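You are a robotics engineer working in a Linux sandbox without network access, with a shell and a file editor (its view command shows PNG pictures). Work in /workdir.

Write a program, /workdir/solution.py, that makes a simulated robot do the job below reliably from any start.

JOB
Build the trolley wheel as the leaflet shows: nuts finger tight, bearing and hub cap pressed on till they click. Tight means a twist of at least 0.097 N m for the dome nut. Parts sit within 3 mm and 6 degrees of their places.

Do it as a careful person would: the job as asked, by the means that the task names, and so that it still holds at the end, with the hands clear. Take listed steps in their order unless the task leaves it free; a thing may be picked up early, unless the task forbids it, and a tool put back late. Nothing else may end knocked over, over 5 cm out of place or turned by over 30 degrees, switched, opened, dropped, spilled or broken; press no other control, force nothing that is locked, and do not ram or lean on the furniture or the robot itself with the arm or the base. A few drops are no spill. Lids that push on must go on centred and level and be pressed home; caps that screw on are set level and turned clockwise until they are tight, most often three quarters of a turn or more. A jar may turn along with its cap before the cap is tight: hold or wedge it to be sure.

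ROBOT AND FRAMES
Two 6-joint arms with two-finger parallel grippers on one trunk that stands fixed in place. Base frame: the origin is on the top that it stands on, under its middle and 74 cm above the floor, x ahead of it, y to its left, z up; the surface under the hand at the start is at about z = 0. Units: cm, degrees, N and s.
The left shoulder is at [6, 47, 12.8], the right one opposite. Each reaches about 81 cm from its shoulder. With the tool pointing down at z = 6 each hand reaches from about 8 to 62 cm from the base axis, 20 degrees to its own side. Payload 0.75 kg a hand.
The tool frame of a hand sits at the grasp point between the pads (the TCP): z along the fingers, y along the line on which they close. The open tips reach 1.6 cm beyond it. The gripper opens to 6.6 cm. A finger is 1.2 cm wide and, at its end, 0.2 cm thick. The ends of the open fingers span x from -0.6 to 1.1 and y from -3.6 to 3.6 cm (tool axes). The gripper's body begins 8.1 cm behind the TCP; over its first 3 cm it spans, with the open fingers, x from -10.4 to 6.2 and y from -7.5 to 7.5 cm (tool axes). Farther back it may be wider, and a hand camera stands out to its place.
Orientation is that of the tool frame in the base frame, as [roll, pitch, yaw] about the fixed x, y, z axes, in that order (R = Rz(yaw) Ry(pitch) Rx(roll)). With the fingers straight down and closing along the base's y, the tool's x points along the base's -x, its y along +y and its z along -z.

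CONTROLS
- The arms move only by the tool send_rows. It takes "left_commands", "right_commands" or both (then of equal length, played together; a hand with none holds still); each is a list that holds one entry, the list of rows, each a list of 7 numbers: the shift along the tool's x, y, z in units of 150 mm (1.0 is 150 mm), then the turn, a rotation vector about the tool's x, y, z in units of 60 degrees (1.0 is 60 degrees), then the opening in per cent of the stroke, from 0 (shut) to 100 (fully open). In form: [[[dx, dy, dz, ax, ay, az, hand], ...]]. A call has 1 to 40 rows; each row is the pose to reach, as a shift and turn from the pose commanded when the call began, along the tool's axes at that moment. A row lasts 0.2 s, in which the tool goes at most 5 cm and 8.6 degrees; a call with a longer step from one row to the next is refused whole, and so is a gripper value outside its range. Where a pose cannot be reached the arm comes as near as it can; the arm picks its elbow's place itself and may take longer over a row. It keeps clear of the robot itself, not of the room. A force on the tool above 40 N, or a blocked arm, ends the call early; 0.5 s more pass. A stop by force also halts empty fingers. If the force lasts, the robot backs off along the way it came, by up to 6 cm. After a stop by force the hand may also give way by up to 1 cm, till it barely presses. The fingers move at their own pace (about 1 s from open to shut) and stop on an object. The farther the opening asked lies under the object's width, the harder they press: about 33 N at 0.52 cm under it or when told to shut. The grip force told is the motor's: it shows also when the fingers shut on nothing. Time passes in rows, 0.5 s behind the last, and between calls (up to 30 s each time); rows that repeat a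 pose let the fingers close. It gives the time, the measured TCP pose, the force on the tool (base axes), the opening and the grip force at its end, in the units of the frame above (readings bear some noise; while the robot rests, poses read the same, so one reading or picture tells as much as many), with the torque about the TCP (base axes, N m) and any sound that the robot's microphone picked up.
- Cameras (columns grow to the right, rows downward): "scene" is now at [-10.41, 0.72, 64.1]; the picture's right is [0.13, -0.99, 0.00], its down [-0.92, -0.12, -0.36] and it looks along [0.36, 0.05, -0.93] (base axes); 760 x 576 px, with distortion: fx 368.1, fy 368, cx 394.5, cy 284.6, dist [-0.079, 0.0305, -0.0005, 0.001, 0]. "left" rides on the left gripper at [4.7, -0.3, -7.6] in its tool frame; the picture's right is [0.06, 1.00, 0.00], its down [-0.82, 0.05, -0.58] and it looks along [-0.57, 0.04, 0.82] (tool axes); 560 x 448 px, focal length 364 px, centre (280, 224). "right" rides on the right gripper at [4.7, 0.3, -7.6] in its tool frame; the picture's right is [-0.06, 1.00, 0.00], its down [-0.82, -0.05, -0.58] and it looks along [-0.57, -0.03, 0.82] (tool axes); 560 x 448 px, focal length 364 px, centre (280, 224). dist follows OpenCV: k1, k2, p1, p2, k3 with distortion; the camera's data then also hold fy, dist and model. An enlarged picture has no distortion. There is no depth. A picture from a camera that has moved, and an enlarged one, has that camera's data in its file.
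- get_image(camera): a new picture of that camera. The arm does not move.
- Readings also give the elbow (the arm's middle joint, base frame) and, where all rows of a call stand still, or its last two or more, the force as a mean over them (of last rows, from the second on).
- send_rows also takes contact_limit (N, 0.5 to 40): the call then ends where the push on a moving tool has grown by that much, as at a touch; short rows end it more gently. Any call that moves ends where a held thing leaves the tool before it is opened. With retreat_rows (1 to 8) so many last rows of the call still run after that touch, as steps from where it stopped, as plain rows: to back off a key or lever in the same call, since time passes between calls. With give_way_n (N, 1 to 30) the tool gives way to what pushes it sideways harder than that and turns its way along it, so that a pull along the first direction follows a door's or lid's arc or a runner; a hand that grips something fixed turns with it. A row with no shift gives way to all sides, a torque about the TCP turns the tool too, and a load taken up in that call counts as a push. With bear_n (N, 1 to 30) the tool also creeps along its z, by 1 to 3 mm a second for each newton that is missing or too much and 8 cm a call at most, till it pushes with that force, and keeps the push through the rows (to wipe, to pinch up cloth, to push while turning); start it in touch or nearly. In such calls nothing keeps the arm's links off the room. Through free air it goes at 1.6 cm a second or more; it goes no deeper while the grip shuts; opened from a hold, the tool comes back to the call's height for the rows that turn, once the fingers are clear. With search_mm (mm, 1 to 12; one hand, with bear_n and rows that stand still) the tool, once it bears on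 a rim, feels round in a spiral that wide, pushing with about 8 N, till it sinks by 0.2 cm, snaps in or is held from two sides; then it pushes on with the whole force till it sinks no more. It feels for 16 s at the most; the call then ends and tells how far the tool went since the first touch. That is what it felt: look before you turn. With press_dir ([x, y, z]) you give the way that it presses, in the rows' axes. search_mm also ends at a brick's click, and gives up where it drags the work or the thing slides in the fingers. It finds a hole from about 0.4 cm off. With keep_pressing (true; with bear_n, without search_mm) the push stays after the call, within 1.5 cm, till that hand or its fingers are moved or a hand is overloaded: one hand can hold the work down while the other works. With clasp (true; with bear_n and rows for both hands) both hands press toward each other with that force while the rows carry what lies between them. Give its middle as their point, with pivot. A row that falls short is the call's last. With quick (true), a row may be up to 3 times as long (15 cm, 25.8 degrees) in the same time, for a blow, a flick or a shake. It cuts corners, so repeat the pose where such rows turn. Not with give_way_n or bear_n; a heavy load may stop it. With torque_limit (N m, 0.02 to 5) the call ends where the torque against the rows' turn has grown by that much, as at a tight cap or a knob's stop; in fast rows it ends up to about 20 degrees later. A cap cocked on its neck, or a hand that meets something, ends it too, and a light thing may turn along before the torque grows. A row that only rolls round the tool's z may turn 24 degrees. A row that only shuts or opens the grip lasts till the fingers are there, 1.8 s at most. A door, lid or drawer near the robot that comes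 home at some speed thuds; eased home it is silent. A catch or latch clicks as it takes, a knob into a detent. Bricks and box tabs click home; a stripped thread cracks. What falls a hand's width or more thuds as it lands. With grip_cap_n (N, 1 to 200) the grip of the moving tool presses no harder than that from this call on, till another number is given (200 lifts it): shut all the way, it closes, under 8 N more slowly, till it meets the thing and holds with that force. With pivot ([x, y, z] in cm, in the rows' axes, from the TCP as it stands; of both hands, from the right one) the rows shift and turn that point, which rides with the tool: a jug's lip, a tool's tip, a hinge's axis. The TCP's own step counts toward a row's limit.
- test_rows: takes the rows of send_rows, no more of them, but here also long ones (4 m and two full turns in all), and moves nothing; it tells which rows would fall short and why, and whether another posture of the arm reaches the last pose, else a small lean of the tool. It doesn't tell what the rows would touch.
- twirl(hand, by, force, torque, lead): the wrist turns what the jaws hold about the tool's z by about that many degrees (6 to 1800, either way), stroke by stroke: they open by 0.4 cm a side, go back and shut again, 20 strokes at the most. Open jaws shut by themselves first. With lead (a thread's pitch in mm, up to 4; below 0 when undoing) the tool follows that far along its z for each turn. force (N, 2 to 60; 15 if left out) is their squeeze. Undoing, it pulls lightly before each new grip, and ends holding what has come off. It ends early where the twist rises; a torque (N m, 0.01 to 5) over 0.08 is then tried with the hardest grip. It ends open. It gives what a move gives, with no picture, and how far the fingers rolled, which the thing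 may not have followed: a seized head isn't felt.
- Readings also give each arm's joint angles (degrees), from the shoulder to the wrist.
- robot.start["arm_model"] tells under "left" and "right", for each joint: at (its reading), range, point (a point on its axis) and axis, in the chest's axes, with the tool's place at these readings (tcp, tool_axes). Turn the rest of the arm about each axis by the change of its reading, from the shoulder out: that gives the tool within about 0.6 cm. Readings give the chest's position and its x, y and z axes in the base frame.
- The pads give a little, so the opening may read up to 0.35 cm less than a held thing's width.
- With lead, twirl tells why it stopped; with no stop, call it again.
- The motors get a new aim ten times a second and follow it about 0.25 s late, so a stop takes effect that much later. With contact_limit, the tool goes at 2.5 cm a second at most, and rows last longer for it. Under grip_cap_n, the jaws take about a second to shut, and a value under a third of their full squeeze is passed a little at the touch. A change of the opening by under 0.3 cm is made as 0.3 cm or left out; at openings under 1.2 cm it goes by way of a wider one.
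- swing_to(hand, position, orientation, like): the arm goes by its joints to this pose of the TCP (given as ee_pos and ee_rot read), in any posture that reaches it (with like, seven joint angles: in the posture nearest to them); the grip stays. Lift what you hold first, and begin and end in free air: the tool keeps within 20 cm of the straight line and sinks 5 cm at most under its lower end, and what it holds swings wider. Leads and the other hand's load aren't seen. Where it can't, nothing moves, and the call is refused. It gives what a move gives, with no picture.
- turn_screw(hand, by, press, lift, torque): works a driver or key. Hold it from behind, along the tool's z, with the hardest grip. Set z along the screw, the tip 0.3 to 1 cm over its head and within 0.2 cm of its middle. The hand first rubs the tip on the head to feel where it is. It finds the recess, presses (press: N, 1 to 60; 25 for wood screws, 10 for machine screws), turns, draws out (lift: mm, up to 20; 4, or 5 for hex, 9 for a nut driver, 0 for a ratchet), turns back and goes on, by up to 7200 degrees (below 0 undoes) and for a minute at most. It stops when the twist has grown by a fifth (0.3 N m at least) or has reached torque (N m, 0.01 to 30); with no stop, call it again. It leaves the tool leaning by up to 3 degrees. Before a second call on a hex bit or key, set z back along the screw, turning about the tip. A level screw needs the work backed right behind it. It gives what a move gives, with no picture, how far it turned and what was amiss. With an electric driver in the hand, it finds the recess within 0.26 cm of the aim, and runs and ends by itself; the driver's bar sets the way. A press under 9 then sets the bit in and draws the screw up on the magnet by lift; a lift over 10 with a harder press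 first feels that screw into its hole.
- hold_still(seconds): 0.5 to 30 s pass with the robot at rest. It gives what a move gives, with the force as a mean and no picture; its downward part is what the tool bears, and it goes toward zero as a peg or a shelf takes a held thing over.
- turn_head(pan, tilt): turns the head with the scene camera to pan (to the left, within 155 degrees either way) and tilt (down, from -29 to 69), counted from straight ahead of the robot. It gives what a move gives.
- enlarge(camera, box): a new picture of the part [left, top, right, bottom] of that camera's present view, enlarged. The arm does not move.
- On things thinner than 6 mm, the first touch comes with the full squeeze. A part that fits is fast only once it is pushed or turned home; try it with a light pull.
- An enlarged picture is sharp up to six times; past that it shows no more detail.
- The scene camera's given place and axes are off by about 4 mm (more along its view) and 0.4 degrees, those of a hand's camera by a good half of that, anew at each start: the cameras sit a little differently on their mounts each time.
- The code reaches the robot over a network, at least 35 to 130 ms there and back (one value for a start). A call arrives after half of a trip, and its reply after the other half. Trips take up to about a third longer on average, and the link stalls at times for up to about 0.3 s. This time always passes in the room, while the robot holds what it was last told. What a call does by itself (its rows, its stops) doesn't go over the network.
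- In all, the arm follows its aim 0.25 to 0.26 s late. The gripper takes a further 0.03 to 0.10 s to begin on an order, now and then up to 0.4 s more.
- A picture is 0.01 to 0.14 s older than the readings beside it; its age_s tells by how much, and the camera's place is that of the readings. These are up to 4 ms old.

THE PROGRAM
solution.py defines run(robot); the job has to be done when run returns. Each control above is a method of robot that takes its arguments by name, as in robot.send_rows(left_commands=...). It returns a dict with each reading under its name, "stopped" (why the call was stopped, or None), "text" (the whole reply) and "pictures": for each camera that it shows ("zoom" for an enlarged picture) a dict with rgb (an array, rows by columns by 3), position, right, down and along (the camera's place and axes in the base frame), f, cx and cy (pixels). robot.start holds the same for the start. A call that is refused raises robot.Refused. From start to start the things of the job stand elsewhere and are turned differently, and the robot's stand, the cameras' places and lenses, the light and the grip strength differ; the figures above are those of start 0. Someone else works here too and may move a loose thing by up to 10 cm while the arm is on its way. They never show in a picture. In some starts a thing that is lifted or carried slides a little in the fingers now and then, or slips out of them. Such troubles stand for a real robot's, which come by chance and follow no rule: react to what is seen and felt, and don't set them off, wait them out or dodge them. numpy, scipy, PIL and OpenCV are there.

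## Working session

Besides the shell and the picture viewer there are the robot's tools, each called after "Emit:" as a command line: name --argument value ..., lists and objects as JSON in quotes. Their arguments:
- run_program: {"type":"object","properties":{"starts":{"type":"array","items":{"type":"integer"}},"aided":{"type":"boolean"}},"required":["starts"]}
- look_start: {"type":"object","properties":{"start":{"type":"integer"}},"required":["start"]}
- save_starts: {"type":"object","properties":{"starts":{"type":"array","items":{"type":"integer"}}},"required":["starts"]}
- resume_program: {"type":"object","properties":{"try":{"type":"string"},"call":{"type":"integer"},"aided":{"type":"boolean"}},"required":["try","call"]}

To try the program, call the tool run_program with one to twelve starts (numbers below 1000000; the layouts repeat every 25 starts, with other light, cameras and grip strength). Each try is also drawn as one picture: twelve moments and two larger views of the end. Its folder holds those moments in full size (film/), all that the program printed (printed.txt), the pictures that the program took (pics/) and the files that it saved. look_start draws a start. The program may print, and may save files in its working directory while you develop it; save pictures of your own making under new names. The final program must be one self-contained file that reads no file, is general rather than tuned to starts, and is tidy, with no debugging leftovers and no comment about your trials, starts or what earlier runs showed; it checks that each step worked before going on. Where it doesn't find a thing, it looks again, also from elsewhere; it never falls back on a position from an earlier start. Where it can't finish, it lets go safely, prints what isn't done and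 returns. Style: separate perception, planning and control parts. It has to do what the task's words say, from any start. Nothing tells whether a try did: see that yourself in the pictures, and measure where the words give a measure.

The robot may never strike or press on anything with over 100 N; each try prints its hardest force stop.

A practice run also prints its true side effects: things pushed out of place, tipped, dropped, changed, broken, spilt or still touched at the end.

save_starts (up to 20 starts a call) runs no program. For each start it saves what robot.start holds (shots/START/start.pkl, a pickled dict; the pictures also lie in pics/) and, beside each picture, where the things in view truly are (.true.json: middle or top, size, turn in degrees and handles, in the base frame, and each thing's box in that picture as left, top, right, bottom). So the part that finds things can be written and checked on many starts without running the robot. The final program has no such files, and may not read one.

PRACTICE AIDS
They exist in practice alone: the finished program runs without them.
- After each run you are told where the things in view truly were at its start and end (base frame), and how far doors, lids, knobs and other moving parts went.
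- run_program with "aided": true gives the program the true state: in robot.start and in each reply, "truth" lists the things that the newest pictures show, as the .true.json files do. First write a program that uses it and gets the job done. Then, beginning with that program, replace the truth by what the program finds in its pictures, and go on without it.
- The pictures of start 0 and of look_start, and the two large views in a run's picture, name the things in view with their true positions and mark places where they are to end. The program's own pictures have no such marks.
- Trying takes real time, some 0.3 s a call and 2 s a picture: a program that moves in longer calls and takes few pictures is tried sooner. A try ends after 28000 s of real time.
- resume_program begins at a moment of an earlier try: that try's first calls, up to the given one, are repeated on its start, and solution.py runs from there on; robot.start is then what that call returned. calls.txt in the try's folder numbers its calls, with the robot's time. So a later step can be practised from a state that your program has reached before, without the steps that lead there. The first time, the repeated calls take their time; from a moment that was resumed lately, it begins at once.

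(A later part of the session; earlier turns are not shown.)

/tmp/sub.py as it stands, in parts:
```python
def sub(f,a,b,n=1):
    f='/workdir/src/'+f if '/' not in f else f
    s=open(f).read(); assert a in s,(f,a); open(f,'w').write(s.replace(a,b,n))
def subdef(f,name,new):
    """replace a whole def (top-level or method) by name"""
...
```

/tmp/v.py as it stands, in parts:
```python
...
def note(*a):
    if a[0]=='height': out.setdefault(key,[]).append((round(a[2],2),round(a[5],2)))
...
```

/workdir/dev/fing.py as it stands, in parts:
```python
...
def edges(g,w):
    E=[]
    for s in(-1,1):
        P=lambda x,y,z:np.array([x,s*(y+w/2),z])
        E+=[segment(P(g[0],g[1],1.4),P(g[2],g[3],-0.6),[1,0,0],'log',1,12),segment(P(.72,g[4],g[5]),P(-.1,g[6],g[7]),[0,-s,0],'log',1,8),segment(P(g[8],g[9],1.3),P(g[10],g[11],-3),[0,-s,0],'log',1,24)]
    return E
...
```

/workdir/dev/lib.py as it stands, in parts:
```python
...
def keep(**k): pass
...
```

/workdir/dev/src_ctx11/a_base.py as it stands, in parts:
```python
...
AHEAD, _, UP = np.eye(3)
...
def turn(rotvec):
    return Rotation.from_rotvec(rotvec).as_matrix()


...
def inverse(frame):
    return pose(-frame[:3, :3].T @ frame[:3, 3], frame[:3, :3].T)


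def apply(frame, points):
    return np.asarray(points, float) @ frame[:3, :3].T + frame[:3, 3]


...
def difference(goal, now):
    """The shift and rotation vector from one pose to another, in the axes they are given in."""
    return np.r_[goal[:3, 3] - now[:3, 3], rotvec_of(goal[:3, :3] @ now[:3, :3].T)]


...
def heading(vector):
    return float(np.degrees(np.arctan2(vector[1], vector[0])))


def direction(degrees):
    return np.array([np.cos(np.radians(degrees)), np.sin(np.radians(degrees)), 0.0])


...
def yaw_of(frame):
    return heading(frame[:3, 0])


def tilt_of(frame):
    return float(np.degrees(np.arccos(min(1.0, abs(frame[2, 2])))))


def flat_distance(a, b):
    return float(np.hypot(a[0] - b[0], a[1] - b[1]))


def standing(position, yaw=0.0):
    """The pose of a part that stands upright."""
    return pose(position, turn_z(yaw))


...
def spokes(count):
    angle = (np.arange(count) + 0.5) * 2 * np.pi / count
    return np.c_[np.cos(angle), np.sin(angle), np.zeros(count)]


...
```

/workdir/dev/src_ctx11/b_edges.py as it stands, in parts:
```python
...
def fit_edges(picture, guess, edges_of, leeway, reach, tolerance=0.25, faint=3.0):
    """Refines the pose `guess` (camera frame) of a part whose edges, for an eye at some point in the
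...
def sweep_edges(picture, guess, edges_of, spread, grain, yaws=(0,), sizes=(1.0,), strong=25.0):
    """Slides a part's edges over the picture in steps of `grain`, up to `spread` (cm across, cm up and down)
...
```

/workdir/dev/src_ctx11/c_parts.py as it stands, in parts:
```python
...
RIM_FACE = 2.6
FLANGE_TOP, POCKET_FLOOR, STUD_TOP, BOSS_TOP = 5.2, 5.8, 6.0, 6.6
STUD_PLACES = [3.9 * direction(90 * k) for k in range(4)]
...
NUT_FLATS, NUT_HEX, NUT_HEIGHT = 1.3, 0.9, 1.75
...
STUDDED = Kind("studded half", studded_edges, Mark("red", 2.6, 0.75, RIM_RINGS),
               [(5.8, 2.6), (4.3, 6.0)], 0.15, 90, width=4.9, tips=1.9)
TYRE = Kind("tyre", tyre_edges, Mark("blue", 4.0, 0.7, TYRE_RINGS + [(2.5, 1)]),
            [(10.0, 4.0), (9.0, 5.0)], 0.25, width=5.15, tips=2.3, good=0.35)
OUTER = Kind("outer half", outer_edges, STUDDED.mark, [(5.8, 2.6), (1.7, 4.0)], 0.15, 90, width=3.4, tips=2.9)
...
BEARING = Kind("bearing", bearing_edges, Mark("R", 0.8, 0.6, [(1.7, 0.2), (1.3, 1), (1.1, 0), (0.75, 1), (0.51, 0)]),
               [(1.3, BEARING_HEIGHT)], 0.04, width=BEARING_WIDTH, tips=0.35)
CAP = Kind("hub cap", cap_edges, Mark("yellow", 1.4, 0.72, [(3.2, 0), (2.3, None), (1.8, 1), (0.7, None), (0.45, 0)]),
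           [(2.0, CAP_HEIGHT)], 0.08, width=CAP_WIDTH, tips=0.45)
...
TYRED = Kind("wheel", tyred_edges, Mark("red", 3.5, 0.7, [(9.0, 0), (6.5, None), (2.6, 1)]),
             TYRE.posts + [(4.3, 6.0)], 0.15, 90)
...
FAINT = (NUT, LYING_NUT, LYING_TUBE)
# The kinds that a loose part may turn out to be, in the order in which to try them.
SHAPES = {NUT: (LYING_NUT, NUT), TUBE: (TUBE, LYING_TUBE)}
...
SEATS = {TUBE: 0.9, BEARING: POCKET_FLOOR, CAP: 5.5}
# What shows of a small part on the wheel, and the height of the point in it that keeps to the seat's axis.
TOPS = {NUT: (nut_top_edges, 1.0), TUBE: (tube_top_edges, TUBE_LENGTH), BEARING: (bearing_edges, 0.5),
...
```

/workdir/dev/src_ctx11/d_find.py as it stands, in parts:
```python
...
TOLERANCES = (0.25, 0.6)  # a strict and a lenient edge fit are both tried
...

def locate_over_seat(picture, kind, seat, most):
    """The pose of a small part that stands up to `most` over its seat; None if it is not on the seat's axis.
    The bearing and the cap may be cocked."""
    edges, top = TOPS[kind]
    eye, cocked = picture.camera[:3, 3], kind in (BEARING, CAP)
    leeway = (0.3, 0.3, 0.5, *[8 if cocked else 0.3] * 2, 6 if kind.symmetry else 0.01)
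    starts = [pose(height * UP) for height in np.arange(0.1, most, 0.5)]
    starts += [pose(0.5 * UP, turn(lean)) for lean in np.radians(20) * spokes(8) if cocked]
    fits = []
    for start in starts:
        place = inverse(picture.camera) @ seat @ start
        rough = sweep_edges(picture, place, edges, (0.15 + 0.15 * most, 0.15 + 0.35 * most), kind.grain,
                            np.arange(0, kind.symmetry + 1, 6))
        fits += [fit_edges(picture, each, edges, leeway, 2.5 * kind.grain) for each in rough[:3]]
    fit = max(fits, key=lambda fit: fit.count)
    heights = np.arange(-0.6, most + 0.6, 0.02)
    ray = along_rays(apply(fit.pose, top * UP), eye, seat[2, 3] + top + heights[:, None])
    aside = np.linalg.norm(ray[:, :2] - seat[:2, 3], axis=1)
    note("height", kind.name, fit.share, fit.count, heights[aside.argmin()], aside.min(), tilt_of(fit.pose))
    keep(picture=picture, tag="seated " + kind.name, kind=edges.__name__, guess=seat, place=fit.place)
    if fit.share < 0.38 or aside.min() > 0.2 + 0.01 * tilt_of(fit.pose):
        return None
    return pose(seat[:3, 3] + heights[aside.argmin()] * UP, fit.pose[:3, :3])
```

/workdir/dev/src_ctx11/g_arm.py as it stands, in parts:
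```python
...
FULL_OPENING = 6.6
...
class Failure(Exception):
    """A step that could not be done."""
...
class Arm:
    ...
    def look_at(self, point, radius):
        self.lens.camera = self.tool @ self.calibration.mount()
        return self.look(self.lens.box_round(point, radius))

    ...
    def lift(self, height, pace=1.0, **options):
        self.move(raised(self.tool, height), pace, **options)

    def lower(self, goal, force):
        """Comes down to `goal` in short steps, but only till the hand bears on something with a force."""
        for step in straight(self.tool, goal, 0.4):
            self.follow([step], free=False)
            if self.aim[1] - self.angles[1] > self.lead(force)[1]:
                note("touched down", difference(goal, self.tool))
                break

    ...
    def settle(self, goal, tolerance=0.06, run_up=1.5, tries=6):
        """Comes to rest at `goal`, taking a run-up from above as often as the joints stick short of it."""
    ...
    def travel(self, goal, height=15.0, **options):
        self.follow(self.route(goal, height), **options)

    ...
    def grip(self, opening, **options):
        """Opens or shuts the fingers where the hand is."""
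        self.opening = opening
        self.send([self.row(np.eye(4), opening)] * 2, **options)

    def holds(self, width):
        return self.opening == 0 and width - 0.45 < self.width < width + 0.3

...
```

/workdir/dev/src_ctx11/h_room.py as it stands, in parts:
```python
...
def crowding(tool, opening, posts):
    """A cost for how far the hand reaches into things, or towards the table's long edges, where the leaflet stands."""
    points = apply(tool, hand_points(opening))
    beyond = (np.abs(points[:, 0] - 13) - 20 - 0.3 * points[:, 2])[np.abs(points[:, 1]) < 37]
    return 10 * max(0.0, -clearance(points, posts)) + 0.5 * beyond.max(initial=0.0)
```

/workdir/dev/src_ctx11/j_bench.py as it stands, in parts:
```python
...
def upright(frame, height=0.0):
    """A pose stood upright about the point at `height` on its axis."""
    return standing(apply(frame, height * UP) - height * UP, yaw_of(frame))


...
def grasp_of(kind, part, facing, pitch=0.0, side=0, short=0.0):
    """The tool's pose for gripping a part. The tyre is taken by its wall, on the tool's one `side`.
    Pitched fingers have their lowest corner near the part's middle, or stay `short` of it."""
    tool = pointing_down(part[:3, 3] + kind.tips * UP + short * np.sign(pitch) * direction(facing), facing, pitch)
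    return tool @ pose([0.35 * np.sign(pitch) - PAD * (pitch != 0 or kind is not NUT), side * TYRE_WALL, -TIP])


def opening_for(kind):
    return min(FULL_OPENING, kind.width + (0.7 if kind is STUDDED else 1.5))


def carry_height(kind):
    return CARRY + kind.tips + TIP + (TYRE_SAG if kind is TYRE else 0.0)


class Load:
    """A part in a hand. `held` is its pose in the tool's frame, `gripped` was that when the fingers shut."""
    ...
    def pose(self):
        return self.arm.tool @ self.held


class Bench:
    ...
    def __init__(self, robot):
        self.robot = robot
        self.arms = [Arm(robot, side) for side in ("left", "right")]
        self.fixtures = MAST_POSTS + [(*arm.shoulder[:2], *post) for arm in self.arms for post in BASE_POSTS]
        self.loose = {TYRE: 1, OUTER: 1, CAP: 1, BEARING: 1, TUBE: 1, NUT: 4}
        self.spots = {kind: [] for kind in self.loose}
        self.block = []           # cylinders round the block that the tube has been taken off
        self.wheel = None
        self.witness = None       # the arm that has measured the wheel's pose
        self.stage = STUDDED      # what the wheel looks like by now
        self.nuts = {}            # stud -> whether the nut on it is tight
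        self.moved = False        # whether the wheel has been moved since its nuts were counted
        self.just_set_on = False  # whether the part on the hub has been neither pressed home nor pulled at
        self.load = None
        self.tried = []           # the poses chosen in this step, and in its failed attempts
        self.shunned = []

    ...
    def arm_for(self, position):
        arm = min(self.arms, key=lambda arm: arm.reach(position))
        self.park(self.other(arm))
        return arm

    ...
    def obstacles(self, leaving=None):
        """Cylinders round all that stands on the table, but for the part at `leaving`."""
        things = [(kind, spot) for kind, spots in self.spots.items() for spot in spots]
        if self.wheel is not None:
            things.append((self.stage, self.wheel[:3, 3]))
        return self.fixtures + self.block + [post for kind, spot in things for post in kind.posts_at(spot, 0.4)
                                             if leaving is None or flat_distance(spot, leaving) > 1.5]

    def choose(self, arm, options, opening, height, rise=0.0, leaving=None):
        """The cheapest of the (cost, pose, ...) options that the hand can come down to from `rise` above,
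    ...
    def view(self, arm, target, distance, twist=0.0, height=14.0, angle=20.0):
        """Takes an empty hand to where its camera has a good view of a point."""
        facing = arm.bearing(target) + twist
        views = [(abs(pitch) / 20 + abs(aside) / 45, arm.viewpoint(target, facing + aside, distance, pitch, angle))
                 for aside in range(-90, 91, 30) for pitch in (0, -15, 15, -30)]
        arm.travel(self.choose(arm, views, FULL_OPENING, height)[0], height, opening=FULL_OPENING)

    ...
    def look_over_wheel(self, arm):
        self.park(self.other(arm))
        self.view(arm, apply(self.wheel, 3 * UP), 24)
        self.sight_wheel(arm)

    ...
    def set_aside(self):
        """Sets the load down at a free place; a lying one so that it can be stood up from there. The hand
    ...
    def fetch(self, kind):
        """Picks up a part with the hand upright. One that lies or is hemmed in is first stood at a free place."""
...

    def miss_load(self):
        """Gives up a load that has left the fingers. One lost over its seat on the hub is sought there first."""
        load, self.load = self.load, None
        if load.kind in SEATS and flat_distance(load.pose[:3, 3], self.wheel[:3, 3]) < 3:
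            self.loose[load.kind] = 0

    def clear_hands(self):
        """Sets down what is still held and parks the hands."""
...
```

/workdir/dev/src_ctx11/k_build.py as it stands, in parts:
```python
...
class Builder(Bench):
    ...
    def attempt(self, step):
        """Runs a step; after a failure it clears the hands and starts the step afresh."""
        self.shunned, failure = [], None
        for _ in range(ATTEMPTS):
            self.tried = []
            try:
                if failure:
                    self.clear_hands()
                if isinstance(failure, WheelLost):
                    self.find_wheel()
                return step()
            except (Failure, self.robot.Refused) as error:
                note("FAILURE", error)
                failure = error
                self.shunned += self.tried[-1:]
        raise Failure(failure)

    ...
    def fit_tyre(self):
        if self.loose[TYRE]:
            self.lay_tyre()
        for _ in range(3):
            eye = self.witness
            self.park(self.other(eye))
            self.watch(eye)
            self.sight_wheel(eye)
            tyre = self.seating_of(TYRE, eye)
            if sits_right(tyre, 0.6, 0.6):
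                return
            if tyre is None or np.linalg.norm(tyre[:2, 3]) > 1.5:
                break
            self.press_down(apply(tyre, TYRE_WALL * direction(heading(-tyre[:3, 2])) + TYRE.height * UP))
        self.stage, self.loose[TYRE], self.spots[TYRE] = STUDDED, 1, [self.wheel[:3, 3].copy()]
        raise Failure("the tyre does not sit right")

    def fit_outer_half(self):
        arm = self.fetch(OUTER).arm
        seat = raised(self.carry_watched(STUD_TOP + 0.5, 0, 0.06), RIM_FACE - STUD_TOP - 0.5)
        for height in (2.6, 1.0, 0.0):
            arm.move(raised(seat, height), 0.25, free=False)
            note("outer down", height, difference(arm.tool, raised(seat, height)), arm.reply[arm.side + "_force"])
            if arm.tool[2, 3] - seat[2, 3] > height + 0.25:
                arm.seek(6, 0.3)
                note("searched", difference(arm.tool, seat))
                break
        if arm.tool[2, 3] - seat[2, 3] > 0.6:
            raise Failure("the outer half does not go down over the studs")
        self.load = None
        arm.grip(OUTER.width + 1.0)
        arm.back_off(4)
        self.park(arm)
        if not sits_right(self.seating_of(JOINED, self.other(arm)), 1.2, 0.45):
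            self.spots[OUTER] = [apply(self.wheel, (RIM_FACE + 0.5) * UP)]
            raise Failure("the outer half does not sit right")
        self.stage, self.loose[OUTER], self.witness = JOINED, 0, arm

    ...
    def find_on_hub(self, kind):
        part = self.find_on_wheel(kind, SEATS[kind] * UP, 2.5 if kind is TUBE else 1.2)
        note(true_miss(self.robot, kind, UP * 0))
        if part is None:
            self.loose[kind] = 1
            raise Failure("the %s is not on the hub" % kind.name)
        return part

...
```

```bash
cd /workdir && cat dev/xa.py; cat src/e_hand.py; sed -n 112,125p runs/059_start339/calls.txt | cut -c1-120; grep -n "^\[11[6-9]\]\|^\[12[0-3]\]" runs/059_start339/notes.txt | cut -c1-120; cat dev/sub.py
```

```text
# ======================================================================================
# Perception: where a hand and its camera truly are
# ======================================================================================
def finger_edges(width, tips):
    """The fingers' silhouette in the tool's frame, as the hand's camera sees it."""
    edges = []
    for side in (-1, 1):
        mirror, shift, inward = np.array([1, side, 1]), np.array([0, width / 2, 0]), [0, -side, 0]
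        lines = [((0.973, 0.292, 1.4), (1.376, 1.149, -0.6), [1, 0, 0], 14),
                 ((-0.139, 0.031, 1.3), (-1.707, 0.466, -3.0), inward, 28)]
        if tips:
            lines.append(((0.72, 0.011, 1.597), (-0.1, 0.002, 1.557), inward, 10))
        edges += [segment((start + shift) * mirror, (end + shift) * mirror, out, "log", 1, count)
                  for start, end, out, count in lines]
    return edges


def fit_fingers(picture, mount, width):
    """The tool's pose in the camera's frame, from a picture of the open fingers."""
    leeway, fits = (0.25, 0.25, 0.3, 0.2, 0.2, 0.2), []
    for aside in (0, -0.3, 0.3):
        for along in (0, -0.5, 0.5, -1.0, 1.0):
            guess = pose([aside, 0, along]) @ inverse(mount)
            rough = fit_edges(picture, guess, lambda eye: finger_edges(width, False), leeway, 0.5)
            fits.append(fit_edges(picture, rough.place, lambda eye: finger_edges(width, True), leeway, 0.1))
    return max(fits, key=lambda fit: fit.count)


def hide_fingers(picture, mount, width):
    finger = [(1.0, -0.08, 1.7), (-0.3, -0.08, 1.7), (1.05, 0.35, 1.6), (2.25, 2.7, -4.1), (-2.7, 0.55, -5.5),
              (-2.7, 6.0, -5.5)]
    carriage = [(2.7, 0.2, -4.2), (2.7, 9.0, -4.2), (0.5, 0.2, -6.0), (0.5, 9.0, -6.0)]
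    for side in (-1, 1):
        for body in (finger, carriage):
            picture.hide(apply(inverse(mount), (np.array(body) + [0, width / 2, 0]) * [1, side, 1]))


class Calibration:
    """A Kalman filter for what the readings of an arm leave out. It learns from parts that stand
    upright at a known height, and from one part being seen again at the same spot."""

    OFFSET, SAG, LEVEL, MOUNT, SPOT = slice(0, 6), slice(6, 12), 12, slice(13, 19), slice(19, 22)

    def __init__(self, chain, mount):
        self.chain, self.given_mount = chain, mount
        self.state = np.zeros(22)
        self.spread = np.diag(np.r_[np.radians([0.8, 1.2, 1.2, 2, 2, 1.5]), np.radians([0, 1, 1, 0, 1, 0]), 0.15,
                                    0.04, 0.03, 0.05, np.radians([0.2] * 3), 0, 0, 0] ** 2)
        self.drift = np.diag(np.r_[np.radians([0.02, 0.03, 0.03, 0.05, 0.05, 0.03]), np.zeros(6), 0.015,
                                   np.zeros(9)] ** 2)

    def offsets(self, angles, state):
        tool, points, axes = self.chain.frames(angles)
        levers = (np.cross((tool[:3, 3] + points[4]) / 2 - points, -UP) * axes).sum(1) / 50
        return state[self.OFFSET] + state[self.SAG] * levers

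    def tool(self, angles, state=None):
        state = self.state if state is None else state
        return raised(self.chain.forward(angles + self.offsets(angles, state)), state[self.LEVEL])

    def mount(self, state=None):
        return nudge((self.state if state is None else state)[self.MOUNT]) @ self.given_mount

    def angles_for(self, goal, near):
        """The readings at which the tool truly is at `goal`, or None."""
        angles = self.chain.solve(raised(goal, -self.state[self.LEVEL]), near)
        return None if angles is None else angles - self.offsets(angles, self.state)

    def learn(self, angles, place, level, depth_error, flat, again):
        """Takes in a part seen at `place` (camera frame) whose underside is at height `level`.
        `flat` says that the fit also tells tilt and yaw; `again` that it was the last part seen."""

        def misses(state):
            part = self.tool(angles, state) @ self.mount(state) @ place
            x, y, yaw = state[self.SPOT]
            return np.r_[part[:3, 3] - [x, y, level], part[:2, 2], np.radians(wrap(yaw_of(part) - np.degrees(yaw), 90))]

        camera = self.tool(angles) @ self.mount()
        part = camera @ place
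        if not again or np.linalg.norm(misses(self.state)[:2]) > 1.5:
            self.state[self.SPOT] = [part[0, 3], part[1, 3], np.radians(yaw_of(part))]
            self.spread[self.SPOT, :] = self.spread[:, self.SPOT] = 0
            self.spread[self.SPOT, self.SPOT] = np.diag([25.0, 25.0, 1.0])
        self.spread += self.drift
        ray = (part[:3, 3] - camera[:3, 3]) * depth_error
        noise = np.diag(np.r_[[0.025] * 3, np.radians([0.25] * 3) if flat else [1e3] * 3] ** 2)
        noise[:3, :3] += np.outer(ray, ray)
        miss = misses(self.state)
        slope = np.stack([(misses(self.state + 1e-5 * axis) - miss) / 1e-5 for axis in np.eye(22)], 1)
        weight = np.linalg.inv(slope @ self.spread @ slope.T + noise)
        surprise = float(miss @ weight @ miss)
        note("learn", miss[:3], np.degrees(miss[3:]), round(surprise, 1))
        if surprise > 40:
            return again and self.learn(angles, place, level, depth_error, flat, False)
        gain = self.spread @ slope.T @ weight
        self.state -= gain @ miss
        self.spread -= gain @ slope @ self.spread
        return True


112 143.3 s send_rows
113 144.7 s send_rows
114 144.7 s enlarge
115 146.1 s test_rows
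116 150.0 s send_rows
117 151.0 s hold_still
118 152.2 s send_rows
119 153.6 s send_rows
120 154.6 s send_rows
121 155.4 s swing_to
122 160.0 s send_rows
123 161.4 s send_rows
124 166.0 s send_rows
125 167.6 s send_rows
107:[116] TEXT send_rows {} ['stopped in row 14 (left hand): the held thing left the tool; the commanded pose is now the
108:[116] force [-4.3, 9.2, -3.7] [[ -2.96 -25.18  45.05  -0.09 -21.17 -10.68]
116:[116] FAILURE the left arm was stopped: stopped in row 14 (left hand): the held thing left the tool; the commanded p
117:[123] moved left [30.04 47.03 22.  ] [0.03 0.02 0.  ] [-0.15  0.24 -0.85 -0.02  0.3  -0.11] [-68.81   0.51  -1.95  -
def sub(f,a,b,n=1):
    f='/workdir/src/'+f if '/' not in f else f
    s=open(f).read(); assert a in s,(f,a); open(f,'w').write(s.replace(a,b,n))
def subdef(f,name,new):
    """replace a whole def (top-level or method) by name"""
    import re
    f='/workdir/src/'+f if '/' not in f else f
    s=open(f).read(); m=re.search(r'^( *)def '+name+r'\(',s,re.M); assert m,name
    ind=len(m.group(1)); lines=s[m.start():].split('\n'); k=1
    while k<len(lines) and (not lines[k].strip() or len(lines[k])-len(lines[k].lstrip())>ind): k+=1
    while not lines[k-1].strip(): k-=1
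    rest='\n'.join(lines[k:])
    if not new: rest=rest.lstrip('\n')
    open(f,'w').write(s[:m.start()]+new.rstrip('\n')+('\n' if new else '')+rest)
```

```bash
cd /workdir && cat > /tmp/e.py <<'E'
import sys; sys.path.insert(0,'dev')
from sub import *
sub('d_find.py','''def locate_over_seat(''','''def locate_askew(picture, kind, point, spread):
    """The pose of a part that lies within `spread` of a point and may lean any way; None if it is not there."""
    yaws, leeway, fits = np.arange(0, max(kind.symmetry, 1), 10), (0.5, 0.5, 2, 8, 8, 6 if kind.symmetry else 0.01), []
    for lean in [np.zeros(3), *np.radians(20) * spokes(8)]:
        place = inverse(picture.camera) @ pose(point, turn(lean))
        for reach, grain in ((spread, 2 * kind.grain), (6 * kind.grain, kind.grain)):
            place = sweep_edges(picture, place, kind.edges, (reach, reach), grain, yaws, (0.93, 1, 1.07))[0]
            fits.append(fit_edges(picture, place, kind.edges, leeway, 2.5 * grain, max(TOLERANCES)))
            place = fits[-1].place
    fit = max(fits, key=lambda fit: fit.count)
    note("askew", kind.name, fit.share, fit.count, apply(fit.pose, kind.height / 2 * UP), tilt_of(fit.pose))
    keep(picture=picture, tag="askew " + kind.name, kind=kind.edges.__name__, point=point, place=fit.place, spread=spread, truth=_B[0].robot.truth)
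    return fit.pose if fit.share > kind.good and fit.count > 30 else None


def locate_over_seat(''')
subdef('j_bench.py','miss_load','''    def look_on_wheel(self, arm, kind, point, spread):
        """The pose of a loose part that lies on the wheel, near a point; None if there is none."""
        part = locate_askew(arm.look_at(point, kind.radius + spread), kind, point, spread)
        note("true", [(t["centre"], t["tilt"]) for t in self.robot.truth or [] if kind.name.split()[0] in t["name"]])
        if part is None or part[2, 3] < 1 and flat_distance(part[:3, 3], self.wheel[:3, 3]) > kind.radius:
            return None
        return part if kind.large else upright(part, kind.height)

    def retrieve(self, kind, near):
        """Takes a part that has fallen onto the wheel off it again, unless it has fallen into place."""
        point, opening = (near if kind.large else self.wheel[:3, 3]) * [1, 1, 0] + self.stage.mark.height * UP, opening_for(kind)
        arm = self.arm_for(point)
        self.view(arm, point, 22 + 1.5 * kind.radius, height=18)
        part = self.look_on_wheel(arm, kind, point, 8.0)
        if part is None:
            return
        if flat_distance(part[:3, 3], self.wheel[:3, 3]) < 1 and part[2, 3] < LARGE_SEATS.get(kind, BOSS_TOP) + 1:
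            self.loose[kind] = 0
            return
        posts = [(*apply(self.wheel, place)[:2], radius, 0, top) for place, radius, top in WHEEL_POSTS]
        grips = [grasp_of(kind, np.eye(4), facing, side=side)
                 for facing in range(0, 360, 15) for side in ((-1, 1) if kind is TYRE else (0,))]
        opening = opening if kind.large else kind.width + 0.6
        options = [(3 * crowding(part @ grip, opening, posts), part @ grip) for grip in grips]
        tool, = self.choose(arm, options, opening, 18, 5, self.wheel[:3, 3])
        arm.travel(tool @ pose(-5 * UP), 18, opening=FULL_OPENING)
        seen = self.look_on_wheel(arm, kind, part[:3, 3], 1.0)
        if seen is not None and kind is not TYRE:
            tool, part = (pose((seen - part)[:3, 3]) @ each for each in (tool, part))
        arm.grip(opening)
        arm.settle(tool @ pose((kind.tips - kind.height - 0.5) * UP), 0.1, 1.0, 3)
        arm.lower(tool, 8)
        arm.grip(0)
        note("retrieved", difference(arm.tool, tool), arm.width)
        if not arm.holds(kind.width):
            raise Failure("the fingers missed the %s" % kind.name)
        self.load = Load(arm, kind, inverse(arm.tool) @ part)
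        arm.lift(3.0, 0.5, free=False)
        self.set_aside()

    def miss_load(self):
        """Gives up a load that has left the fingers. One lost over its seat on the hub is sought there first."""
        load, self.load = self.load, None
        if load.kind in SEATS and flat_distance(load.pose[:3, 3], self.wheel[:3, 3]) < 3:
            self.loose[load.kind] = 0
''')
sub('c_parts.py','''# What shows of a small part on the wheel''','''LARGE_SEATS = {TYRE: 0.0, OUTER: RIM_FACE}
# What stands up from the wheel: (place, radius, top) of the boss and of the studs with their nuts.
WHEEL_POSTS = [(np.zeros(3), 1.7, BOSS_TOP), *((place, 0.8, FLANGE_TOP + NUT_HEIGHT) for place in STUD_PLACES)]
# What shows of a small part on the wheel''')
E
python3 /tmp/e.py
cat > dev/x20.py <<'E'
def drop(b,kind,rng,lo,hi):
    load=b.fetch(kind); arm=load.arm
    d=rng.uniform(lo,hi); ang=heading(arm.shoulder-b.wheel[:3,3])+rng.uniform(-50,10)*np.sign(arm.shoulder[1])
    if not kind.large: ang=rng.uniform(0,360)
    goal=b.wheel[:3,3]+d*direction(ang)+UP*rng.uniform(7.5,10.5)
    options=[(0,standing(goal,yaw)@inverse(load.held)) for yaw in range(0,360,30)]
    tool,=b.choose(arm,options,0,carry_height(kind),leaving=b.wheel[:3,3])
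    arm.travel(tool,carry_height(kind)); note('DROP',kind.name,d,goal)
    arm.grip(FULL_OPENING); b.load=None
    b.clear_hands()
    return goal
def series(b,kind,rng,n,lo,hi):
    for k in range(n):
        try:
            goal=drop(b,kind,rng,lo,hi)
        except Failure as e:
            note('FAILURE',e); b.clear_hands()
            if 'was found' in str(e): return False
            continue
        for _ in range(2):
            try: b.retrieve(kind,goal+np.r_[rng.uniform(-2,2,2),0]); break
            except Failure as e: note('FAILURE',e); b.clear_hands()
        if not b.loose[kind]: note('in place'); return True
        b.attempt(lambda: b.look_over_wheel(b.witness))
    return True
def experiment(robot):
    b=Builder(robot); rng=np.random.default_rng(int(abs(robot.start['left_ee_pos'][0])*100))
    for s in (b.prepare,b.make_room): note('=====',s.__name__); b.attempt(s)
    if not series(b,TYRE,rng,4,1.5,12): return
    b.stage=TYRED if not b.loose[TYRE] else b.stage
    b.attempt(b.fit_tyre)
    if not series(b,OUTER,rng,4,0.5,9): return
    if b.loose[OUTER]: b.attempt(b.fit_outer_half)
    print('done')
E
python3 dev/build.py dev/x20.py
```

```text
(no output)
```

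Emit:
run_program --starts '[339,343,326,329]' --aided true

```text
start 339: the program ran to its end; ended at 796 s after 563 calls; force stops 0; side effects: none; picture: runs/060_start339/film.png
truly, at the start (base frame, cm): studded rim half middle [13.1, 0.0, 3.0], turned -8.0 degrees; trolley tyre middle [14.4, 23.5, 2.5], turned -98.0 degrees; outer rim half middle [22.2, -15.6, 2.0], turned -80.0 degrees; spacer tube middle [26.4, -34.1, 3.4], turned -78.0 degrees; dome nut middle [1.3, -6.9, 0.9], turned -99.0 degrees; dome nut middle [-2.2, -19.0, 0.9], turned -102.0 degrees; dome nut middle [6.5, -30.8, 0.9], turned -78.0 degrees; dome nut middle [8.5, -35.8, 0.9], turned -87.0 degrees; wheel bearing middle [8.5, -20.2, 0.4], turned -56.0 degrees; hub cap middle [11.2, -28.7, 0.7], turned -83.0 degrees; peg block middle [26.4, -34.1, 1.2], turned -78.0 degrees; leaflet middle [46.0, -6.4, 13.3], turned -88.0 degrees
truly, at the end (base frame, cm): studded rim half middle [16.2, -1.6, 3.0], turned -16.0 degrees; trolley tyre middle [16.2, -1.6, 2.6], turned 162.0 degrees; outer rim half middle [16.1, -1.6, 4.6], turned -16.0 degrees; spacer tube middle [26.4, -34.1, 3.4], turned -78.0 degrees; dome nut middle [1.3, -6.9, 0.9], turned -99.0 degrees; dome nut middle [-2.2, -19.0, 0.9], turned -102.0 degrees; dome nut middle [6.5, -30.8, 0.9], turned -78.0 degrees; dome nut middle [8.5, -35.8, 0.9], turned -87.0 degrees; wheel bearing middle [8.5, -20.2, 0.4], turned -56.0 degrees; hub cap middle [11.2, -28.7, 0.7], turned -83.0 degrees; peg block middle [26.4, -34.1, 1.2], turned -78.0 degrees; leaflet middle [46.0, -6.4, 13.3], turned -88.0 degrees
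done

start 343: the program ran to its end; ended at 924 s after 593 calls; force stops 0; side effects: none; picture: runs/060_start343/film.png
truly, at the start (base frame, cm): studded rim half middle [21.0, 1.2, 3.0], turned -69.0 degrees; trolley tyre middle [26.3, 25.8, 2.5], turned -92.0 degrees; outer rim half middle [25.3, -19.1, 2.0], turned -65.0 degrees; spacer tube middle [19.2, -34.9, 3.4], turned -114.0 degrees; dome nut middle [7.4, -11.5, 0.9], turned -108.0 degrees; dome nut middle [3.1, -21.1, 0.9], turned -98.0 degrees; dome nut middle [8.9, -23.6, 0.9], turned -122.0 degrees; dome nut middle [-1.3, -27.0, 0.9], turned -56.0 degrees; wheel bearing middle [8.8, -19.6, 0.4], turned -77.0 degrees; hub cap middle [10.1, -30.9, 0.7], turned -110.0 degrees; peg block middle [19.2, -34.9, 1.2], turned -114.0 degrees
truly, at the end (base frame, cm): studded rim half middle [20.8, 0.2, 3.0], turned -70.0 degrees; trolley tyre middle [20.8, 0.2, 2.6], turned -149.0 degrees; outer rim half middle [21.1, -1.8, 7.8], turned -27.0 degrees; spacer tube middle [19.2, -34.9, 3.4], turned -114.0 degrees; dome nut middle [7.4, -11.5, 0.9], turned -108.0 degrees; dome nut middle [3.1, -21.1, 0.9], turned -98.0 degrees; dome nut middle [8.9, -23.6, 0.9], turned -122.0 degrees; dome nut middle [-1.3, -27.0, 0.9], turned -56.0 degrees; wheel bearing middle [8.8, -19.6, 0.4], turned -77.0 degrees; hub cap middle [10.1, -30.9, 0.7], turned -110.0 degrees; peg block middle [19.2, -34.9, 1.2], turned -114.0 degrees
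a: b.look_over_wheel(b.witness))
    ~~~~~~~~~^^^^^^^^^^^^^^^^^^^^^^^^^^^^^^^^^^^^^^
  File "solution.py", line 1770, in attempt
    raise Failure(failure)
<run_path>.Failure: the wheel was not found

start 326: the program ran to its end; ended at 629 s after 406 calls; force stops 0; side effects: none; picture: runs/060_start326/film.png
truly, at the start (base frame, cm): studded rim half middle [14.8, 3.1, 3.0], turned 141.0 degrees; trolley tyre middle [8.6, -23.6, 2.5], turned 92.0 degrees; outer rim half middle [3.9, 21.3, 2.0], turned 127.0 degrees; spacer tube middle [17.8, 37.0, 3.4], turned 102.0 degrees; dome nut middle [27.5, 14.3, 0.9], turned 126.0 degrees; dome nut middle [24.8, 20.5, 0.9], turned 67.0 degrees; dome nut middle [20.8, 24.5, 0.9], turned 123.0 degrees; dome nut middle [31.7, 24.9, 0.9], turned 113.0 degrees; wheel bearing middle [16.9, 14.7, 0.4], turned 89.0 degrees; hub cap middle [23.9, 29.2, 0.7], turned 86.0 degrees; peg block middle [17.8, 37.0, 1.2], turned 102.0 degrees
truly, at the end (base frame, cm): studded rim half middle [16.1, 3.0, 3.0], turned 138.0 degrees; trolley tyre middle [16.1, 3.0, 2.6], turned 132.0 degrees; outer rim half middle [16.0, 3.0, 4.6], turned 138.0 degrees; spacer tube middle [17.8, 37.0, 3.4], turned 102.0 degrees; dome nut middle [27.5, 14.3, 0.9], turned 126.0 degrees; dome nut middle [24.8, 20.5, 0.9], turned 67.0 degrees; dome nut middle [20.8, 24.5, 0.9], turned 123.0 degrees; dome nut middle [31.7, 24.9, 0.9], turned 113.0 degrees; wheel bearing middle [16.9, 14.7, 0.4], turned 89.0 degrees; hub cap middle [23.9, 29.2, 0.7], turned 86.0 degrees; peg block middle [17.8, 37.0, 1.2], turned 102.0 degrees; leaflet middle [-21.1, -8.7, 13.3], turned 95.0 degrees
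done

start 329: the program ran to its end; ended at 579 s after 368 calls; force stops 0; side effects: none; picture: runs/060_start329/film.png
truly, at the start (base frame, cm): studded rim half middle [18.1, 5.9, 3.0], turned 162.0 degrees; trolley tyre middle [21.6, -22.6, 2.5], turned 126.0 degrees; outer rim half middle [7.2, 25.2, 2.0], turned 169.0 degrees; spacer tube middle [19.7, 42.3, 3.4], turned 109.0 degrees; dome nut middle [34.2, 18.9, 0.9], turned 113.0 degrees; dome nut middle [28.6, 30.8, 0.9], turned 91.0 degrees; dome nut middle [30.2, 19.1, 0.9], turned 103.0 degrees; dome nut middle [34.7, 25.4, 0.9], turned 109.0 degrees; wheel bearing middle [17.5, 27.1, 0.4], turned 81.0 degrees; hub cap middle [29.3, 36.5, 0.7], turned 95.0 degrees; peg block middle [19.7, 42.3, 1.2], turned 109.0 degrees
truly, at the end (base frame, cm): studded rim half middle [16.4, 8.7, 3.0], turned 153.0 degrees; trolley tyre middle [18.2, 3.5, 5.3], turned 158.0 degrees; outer rim half middle [7.2, 25.2, 2.0], turned 169.0 degrees; spacer tube middle [19.7, 42.3, 3.4], turned 109.0 degrees; dome nut middle [28.6, 30.8, 0.9], turned 91.0 degrees; dome nut middle [30.2, 19.1, 0.9], turned 103.0 degrees; wheel bearing middle [17.5, 27.1, 0.4], turned 81.0 degrees; hub cap middle [29.3, 36.5, 0.7], turned 95.0 degrees; leaflet middle [-18.1, 4.7, 13.3], turned 88.0 degrees; peg block middle [19.7, 42.3, 1.2], turned 109.0 degrees
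ook_over_wheel(b.witness))
    ~~~~~~~~~^^^^^^^^^^^^^^^^^^^^^^^^^^^^^^^^^^^^^^
  File "solution.py", line 1770, in attempt
    raise Failure(failure)
<run_path>.Failure: the wheel is not where it was
```

```bash
cd /workdir && for s in 339 343 326 329; do echo == $s; grep "DROP\|askew\|\] true\|retrieved\|FAILURE\|in place" runs/060_start$s/notes.txt | sed 's/  */ /g' | cut -c1-150 | head -46; done
```

```text
== 339
[77] DROP tyre 11.65 [17.59 11.98 8.26]
[87] askew tyre 0.81 220 [17.35 9.15 4.99] 22.54
[87] true [([17.7, 9.3, 5.4], 23)]
[90] askew tyre 0.67 56 [17.56 9.04 5.5 ] 22.73
[90] true [([17.7, 9.3, 5.4], 23)]
[103] retrieved [-0.02 -0.14 0.02 0. 0. 0.01] 5.11
[134] DROP tyre 3.14 [16.61 2.82 8.16]
[146] askew tyre 0.67 171 [15.57 -1.18 1.97] 0.74
[146] true [([16.0, -1.0, 2.6], 0)]
[149] askew tyre 0.63 51 [15.82 -1.05 2.43] 1.44
[149] true [([16.0, -1.0, 2.6], 0)]
[162] retrieved [ 0.08 -0.11 0.73 -0.01 -0. 0. ] 5.11
[193] DROP tyre 6.92 [14.44 5.84 8.53]
[205] askew tyre 0.69 191 [13.47 4.25 5.2 ] 23.65
[205] true [([13.9, 4.3, 5.5], 24)]
[208] askew tyre 0.53 40 [13.61 4.13 5.44] 24.19
[208] true [([13.9, 4.3, 5.5], 24)]
[220] retrieved [ 0.02 -0.02 0.02 -0. 0. -0. ] 5.11
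[251] DROP tyre 10.1 [12.71 8.58 9.49]
[263] askew tyre 0.75 205 [13.04 7.41 5.11] 22.65
[263] true [([13.3, 7.5, 5.5], 24)]
[266] askew tyre 0.62 48 [13.11 7.43 5.54] 23.5
[266] true [([13.3, 7.5, 5.5], 24)]
[280] retrieved [ 0.01 -0.13 -0.02 -0. -0.01 -0.01] 5.04
[344] DROP outer half 8.08 [ 15.27 -10.22 7.65]
[356] askew outer half 1.0 288 [ 14.52 -14.98 4.14] 34.26
[356] true [([14.8, -14.6, 4.2], 34)]
[359] askew outer half 0.9 223 [ 14.9 -15. 4.17] 34.19
[359] true [([14.8, -14.6, 4.2], 34)]
[368] retrieved [ 0.07 0.13 0.06 0. -0. 0. ] 3.38
[400] DROP outer half 5.28 [14.92 -7.23 9.17]
[410] askew outer half 1.0 225 [ 12.83 -14.06 4.23] 37.24
[410] true [([13.0, -13.9, 4.3], 37)]
[413] askew outer half 0.86 223 [ 13.22 -14.22 4.17] 37.0
[413] true [([13.0, -13.9, 4.3], 37)]
[422] retrieved [-0.01 0.16 0.13 0. -0. 0.01] 3.38
[451] DROP outer half 6.04 [15.47 -8.06 9.82]
[461] askew outer half 0.46 139 [16.29 -2.2 2. ] 1.85
[461] true [([14.9, -18.3, 2.0], 0)]
[497] DROP outer half 5.26 [17.87 -7.05 9.63]
[507] askew outer half 1.0 303 [18.26 -8.62 7.3 ] 11.26
[507] true [([18.3, -8.3, 7.3], 11)]
[510] askew outer half 0.86 222 [18.34 -8.51 7.34] 11.02
[510] true [([18.3, -8.3, 7.3], 11)]
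[518] retrieved [ 0.01 0.01 -0.11 -0. 0. -0. ] 3.35
== 343
[65] DROP tyre 10.5 [22.63 11.39 9.32]
[75] askew tyre 0.78 214 [21.34 9.02 5.13] 22.32
[75] true [([21.2, 9.4, 5.5], 23)]
[78] askew tyre 0.71 56 [21.51 9.05 5.46] 23.22
[78] true [([21.2, 9.4, 5.5], 23)]
[93] retrieved [-0.02 -0.05 -0.29 0. -0. -0.01] 5.11
[138] DROP tyre 1.77 [21.91 1.53 9.12]
[148] askew tyre 0.76 191 [20.8 -0.26 1.97] 0.6
[148] true [([20.8, 0.2, 2.6], 0)]
[148] in place
[178] FAILURE the right arm was stopped: stopped in row 5 (right hand): the held thing left the tool; the commanded pose is now the measured one
[214] DROP outer half 7.66 [23.6 -7.39 8.2 ]
[225] askew outer half 1.0 257 [ 25.95 -16.34 2. ] 0.16
[225] true [([25.5, -16.0, 2.0], 0)]
[264] DROP outer half 2.77 [21.5 -3.06 8.35]
[275] askew outer half 0.97 296 [21.71 -2.21 7.77] 17.74
[275] true [([21.1, -1.8, 7.8], 18)]
[276] FAILURE a pose is out of the right arm's reach
[285] askew outer half 0.99 300 [21.75 -2.24 7.77] 17.75
[285] true [([21.1, -1.8, 7.8], 18)]
[286] FAILURE a pose is out of the right arm's reach
[296] FAILURE the wheel is not where it was
[387] FAILURE the wheel was not found
[395] FAILURE the wheel is not where it was
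[488] FAILURE the wheel was not found
[496] FAILURE the wheel is not where it was
[593] FAILURE the wheel was not found
== 326
[82] DROP tyre 3.81 [18.13 -1.74 9.57]
[92] askew tyre 0.84 205 [17.98 1.59 5.04] 22.37
[92] true [([18.2, 1.4, 5.4], 23)]
[95] askew tyre 0.53 38 [17.95 1.27 5.67] 21.91
[95] true [([18.2, 1.4, 5.4], 23)]
[107] retrieved [-0.11 0.04 -0.17 -0.01 -0. -0. ] 5.12
[143] DROP tyre 2.14 [17.43 0.45 9.13]
[154] askew tyre 0.66 150 [15.97 2.77 2.16] 0.62
[154] true [([16.1, 3.0, 2.6], 0)]
[154] in place
[172] DROP outer half 7.26 [19.17 9.38 9.33]
[182] askew outer half 0.98 279 [21.63 13.75 4.55] 41.45
[182] true [([21.7, 13.8, 4.5], 41)]
[185] askew outer half 0.98 255 [21.6 13.64 4.53] 41.78
[185] true [([21.7, 13.8, 4.5], 41)]
[194] retrieved [ 0.02 -0.05 -0.03 0. -0. -0. ] 3.35
[227] DROP outer half 2.03 [16.08 4.96 9.51]
[237] askew outer half 0.99 300 [15.52 4.58 7.29] 14.39
[237] true [([15.6, 4.6, 7.2], 14)]
[240] askew outer half 0.95 247 [15.5 4.52 7.23] 14.31
[240] true [([15.6, 4.6, 7.2], 14)]
[248] retrieved [ 0. 0.03 -0.16 -0. 0. 0. ] 3.35
[276] DROP outer half 1.67 [15.47 4.51 8.86]
[286] askew outer half 0.99 301 [15.61 4.48 7.27] 14.84
[286] true [([15.7, 4.5, 7.2], 15)]
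[289] askew outer half 0.95 248 [15.6 4.45 7.21] 14.79
[289] true [([15.7, 4.5, 7.2], 15)]
[298] retrieved [ 0.02 -0.03 -0.03 -0. -0. 0. ] 3.35
[328] DROP outer half 1.79 [15.48 4.6 8.08]
[340] askew outer half 0.99 301 [15.81 4.38 7.33] 15.95
[340] true [([15.8, 4.4, 7.2], 16)]
[343] askew outer half 0.97 250 [15.77 4.35 7.23] 15.67
[343] true [([15.8, 4.4, 7.2], 16)]
[351] retrieved [ 0. 0.03 -0.06 -0. -0. 0. ] 3.35
== 329
[59] DROP tyre 10.26 [13.34 -3.12 8.25]
[71] askew tyre 0.8 230 [14.78 -1.11 4.81] 19.76
[71] true [([15.7, -1.8, 5.1], 20)]
[74] askew tyre 0.79 64 [14.92 -1.17 4.97] 20.96
[74] true [([15.7, -1.8, 5.1], 20)]
[87] retrieved [ 0.11 -0.07 -0.14 0. -0. -0. ] 5.11
[120] DROP tyre 4.75 [18.75 2.03 8.32]
[132] askew tyre 0.87 197 [17.98 3.11 4.8 ] 21.53
[132] true [([18.2, 3.5, 5.3], 22)]
[133] FAILURE a pose is out of the left arm's reach
[142] askew tyre 0.86 189 [17.99 3.15 4.79] 21.58
[142] true [([18.2, 3.5, 5.3], 22)]
[143] FAILURE a pose is out of the left arm's reach
[153] FAILURE the wheel is not where it was
[171] FAILURE the wheel is not where it was
[217] FAILURE the wheel is not where it was
[235] FAILURE the wheel is not where it was
[281] FAILURE the wheel is not where it was
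[368] FAILURE the wheel is not where it was
```

```bash
cd /workdir && cat > /tmp/e.py <<'E'
import sys; sys.path.insert(0,'dev')
from sub import *
sub('d_find.py','return fit.pose if fit.share > kind.good and fit.count > 30 else None','return fit.pose if fit.share > kind.good + 0.13 and fit.count > 30 else None')
sub('c_parts.py','LARGE_SEATS = {TYRE: 0.0, OUTER: RIM_FACE}\n','')
subdef('j_bench.py','look_on_wheel','''    def sight_fallen(self, arm, kind, point, spread):
        """The pose of a part near a point, unless it lies flat on the table or is not there."""
        part = locate_askew(arm.look_at(point, kind.radius + spread), kind, point, spread)
        note("true", [(t["centre"], t["tilt"]) for t in self.robot.truth or [] if kind.name.split()[0] in t["name"]], self.wheel[:2, 3], yaw_of(self.wheel))
        if part is None or part[2, 3] + kind.radius * np.linalg.norm(part[:2, 2]) < 1.2 and \\
                flat_distance(part[:3, 3], self.wheel[:3, 3]) > kind.radius:
            return None
        return part if kind.large else upright(part, kind.height)
''')
subdef('j_bench.py','retrieve','''    def retrieve(self, kind, near):
        """Picks up a part that has come to lie on the wheel or to lean on something, and sets it aside."""
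        point = np.r_[(near if kind.large else self.wheel[:3, 3])[:2], self.stage.mark.height]
        arm, opening = self.arm_for(point), opening_for(kind) if kind.large else kind.width + 0.6
        self.view(arm, point, 22 + 1.5 * kind.radius, height=18)
        part = self.sight_fallen(arm, kind, point, 8.0)
        if part is None:
            return
        posts = self.obstacles(self.wheel[:3, 3])
        posts += [(*apply(self.wheel, place)[:2], radius, 0, top) for place, radius, top in WHEEL_POSTS]
        grasps = [part @ grasp_of(kind, np.eye(4), facing, side=side)
                  for facing in range(0, 360, 15) for side in ((-1, 1) if kind is TYRE else (0,))]
        options = [(3 * crowding(grasp, opening, posts), grasp @ pose(-5 * UP), grasp) for grasp in grasps]
        above, grasp = self.choose(arm, options, FULL_OPENING, 18, leaving=self.wheel[:3, 3])
        arm.travel(above, 18, opening=FULL_OPENING)
        seen = self.sight_fallen(arm, kind, part[:3, 3], 1.0)
        if seen is not None:
            grasp, part = (pose((seen - part)[:3, 3]) @ each for each in (grasp, part))
        arm.grip(opening)
        arm.settle(grasp @ pose((kind.tips - kind.height - 0.5) * UP), 0.1, 1.0, 3)
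        arm.lower(grasp, 8)
        arm.grip(0)
        note("retrieved", difference(arm.tool, grasp), arm.width)
        if not arm.holds(kind.width):
            raise Failure("the fingers missed the %s" % kind.name)
        self.load = Load(arm, kind, inverse(arm.tool) @ part)
        arm.lift(3.0, 0.5, free=False)
        self.set_aside()
''')
subdef('j_bench.py','miss_load','''    def miss_load(self):
        """Gives up a load that has left the fingers. One lost over its seat on the hub is sought there first."""
        kind, place, self.load = self.load.kind, self.load.pose[:3, 3], None
        if kind in SEATS and flat_distance(place, self.wheel[:3, 3]) < 3:
            self.loose[kind] = 0
        else:
            self.astray = kind, place
''')
sub('j_bench.py','''        self.load = None
        self.tried''','''        self.load = None
        self.astray = None        # the kind and last place of a part that may have come to lie on the wheel
        self.tried''')
sub('k_build.py','''                if isinstance(failure, WheelLost):''','''                if self.astray and self.astray[0] in DISCS:
                    self.retrieve(*self.astray)
                self.astray = None
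                if isinstance(failure, WheelLost):''')
sub('c_parts.py','''# The kinds that a loose part may turn out''','''# The kinds that can be picked up while they lean.
DISCS = (TYRE, OUTER, BEARING, CAP)
# The kinds that a loose part may turn out''')
sub('k_build.py','self.stage, self.loose[TYRE], self.spots[TYRE] = STUDDED, 1, [self.wheel[:3, 3].copy()]','self.stage, self.loose[TYRE], self.astray = STUDDED, 1, (TYRE, self.wheel[:3, 3])')
sub('k_build.py','self.spots[OUTER] = [apply(self.wheel, (RIM_FACE + 0.5) * UP)]','self.astray = OUTER, self.wheel[:3, 3]')
sub('k_build.py','''            self.loose[kind] = 1
            raise Failure("the %s is not on the hub"''','''            self.loose[kind], self.astray = 1, (kind, self.wheel[:3, 3])
            raise Failure("the %s is not on the hub"''')
E
python3 /tmp/e.py
cat > dev/x20.py <<'E'
def drop(b,kind,rng,lo,hi):
    load=b.fetch(kind); arm=load.arm
    d=rng.uniform(lo,hi); ang=heading(arm.shoulder-b.wheel[:3,3])+rng.uniform(-50,10)*np.sign(arm.shoulder[1])
    if not kind.large: ang=rng.uniform(0,360)
    goal=b.wheel[:3,3]+d*direction(ang)+UP*rng.uniform(7.5,10.5 if kind.large else 14)
    options=[(0,standing(goal,yaw)@inverse(load.held)) for yaw in range(0,360,30)]
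    tool,=b.choose(arm,options,0,carry_height(kind),leaving=b.wheel[:3,3])
    arm.travel(tool,carry_height(kind)); note('DROP',kind.name,d,goal)
    arm.grip(FULL_OPENING); b.load=None
    b.clear_hands()
    b.astray=kind,goal+np.r_[rng.uniform(-2,2,2),0]
def series(b,kind,rng,n,lo,hi):
    for k in range(n):
        try: drop(b,kind,rng,lo,hi)
        except Failure as e:
            note('FAILURE',e); b.clear_hands()
            if 'was found' in str(e): return False
        b.attempt(lambda: b.look_over_wheel(b.witness))
    return True
def experiment(robot):
    global ATTEMPTS
    b=Builder(robot); rng=np.random.default_rng(int(abs(robot.start['left_ee_pos'][0])*100))
    for s in (b.prepare,b.make_room): note('=====',s.__name__); b.attempt(s)
    ATTEMPTS=4
    if not series(b,TYRE,rng,2,1.5,12): return
    b.attempt(b.fit_tyre)
    if not series(b,OUTER,rng,2,0.5,9): return
    b.attempt(b.fit_outer_half)
    while sum(b.nuts.values())<4: b.attempt(b.fit_nut)
    b.attempt(b.fit_tube)
    if not series(b,BEARING,rng,6,1.0,8): return
    print('done')
E
python3 dev/build.py dev/x20.py
```

```text
(no output)
```

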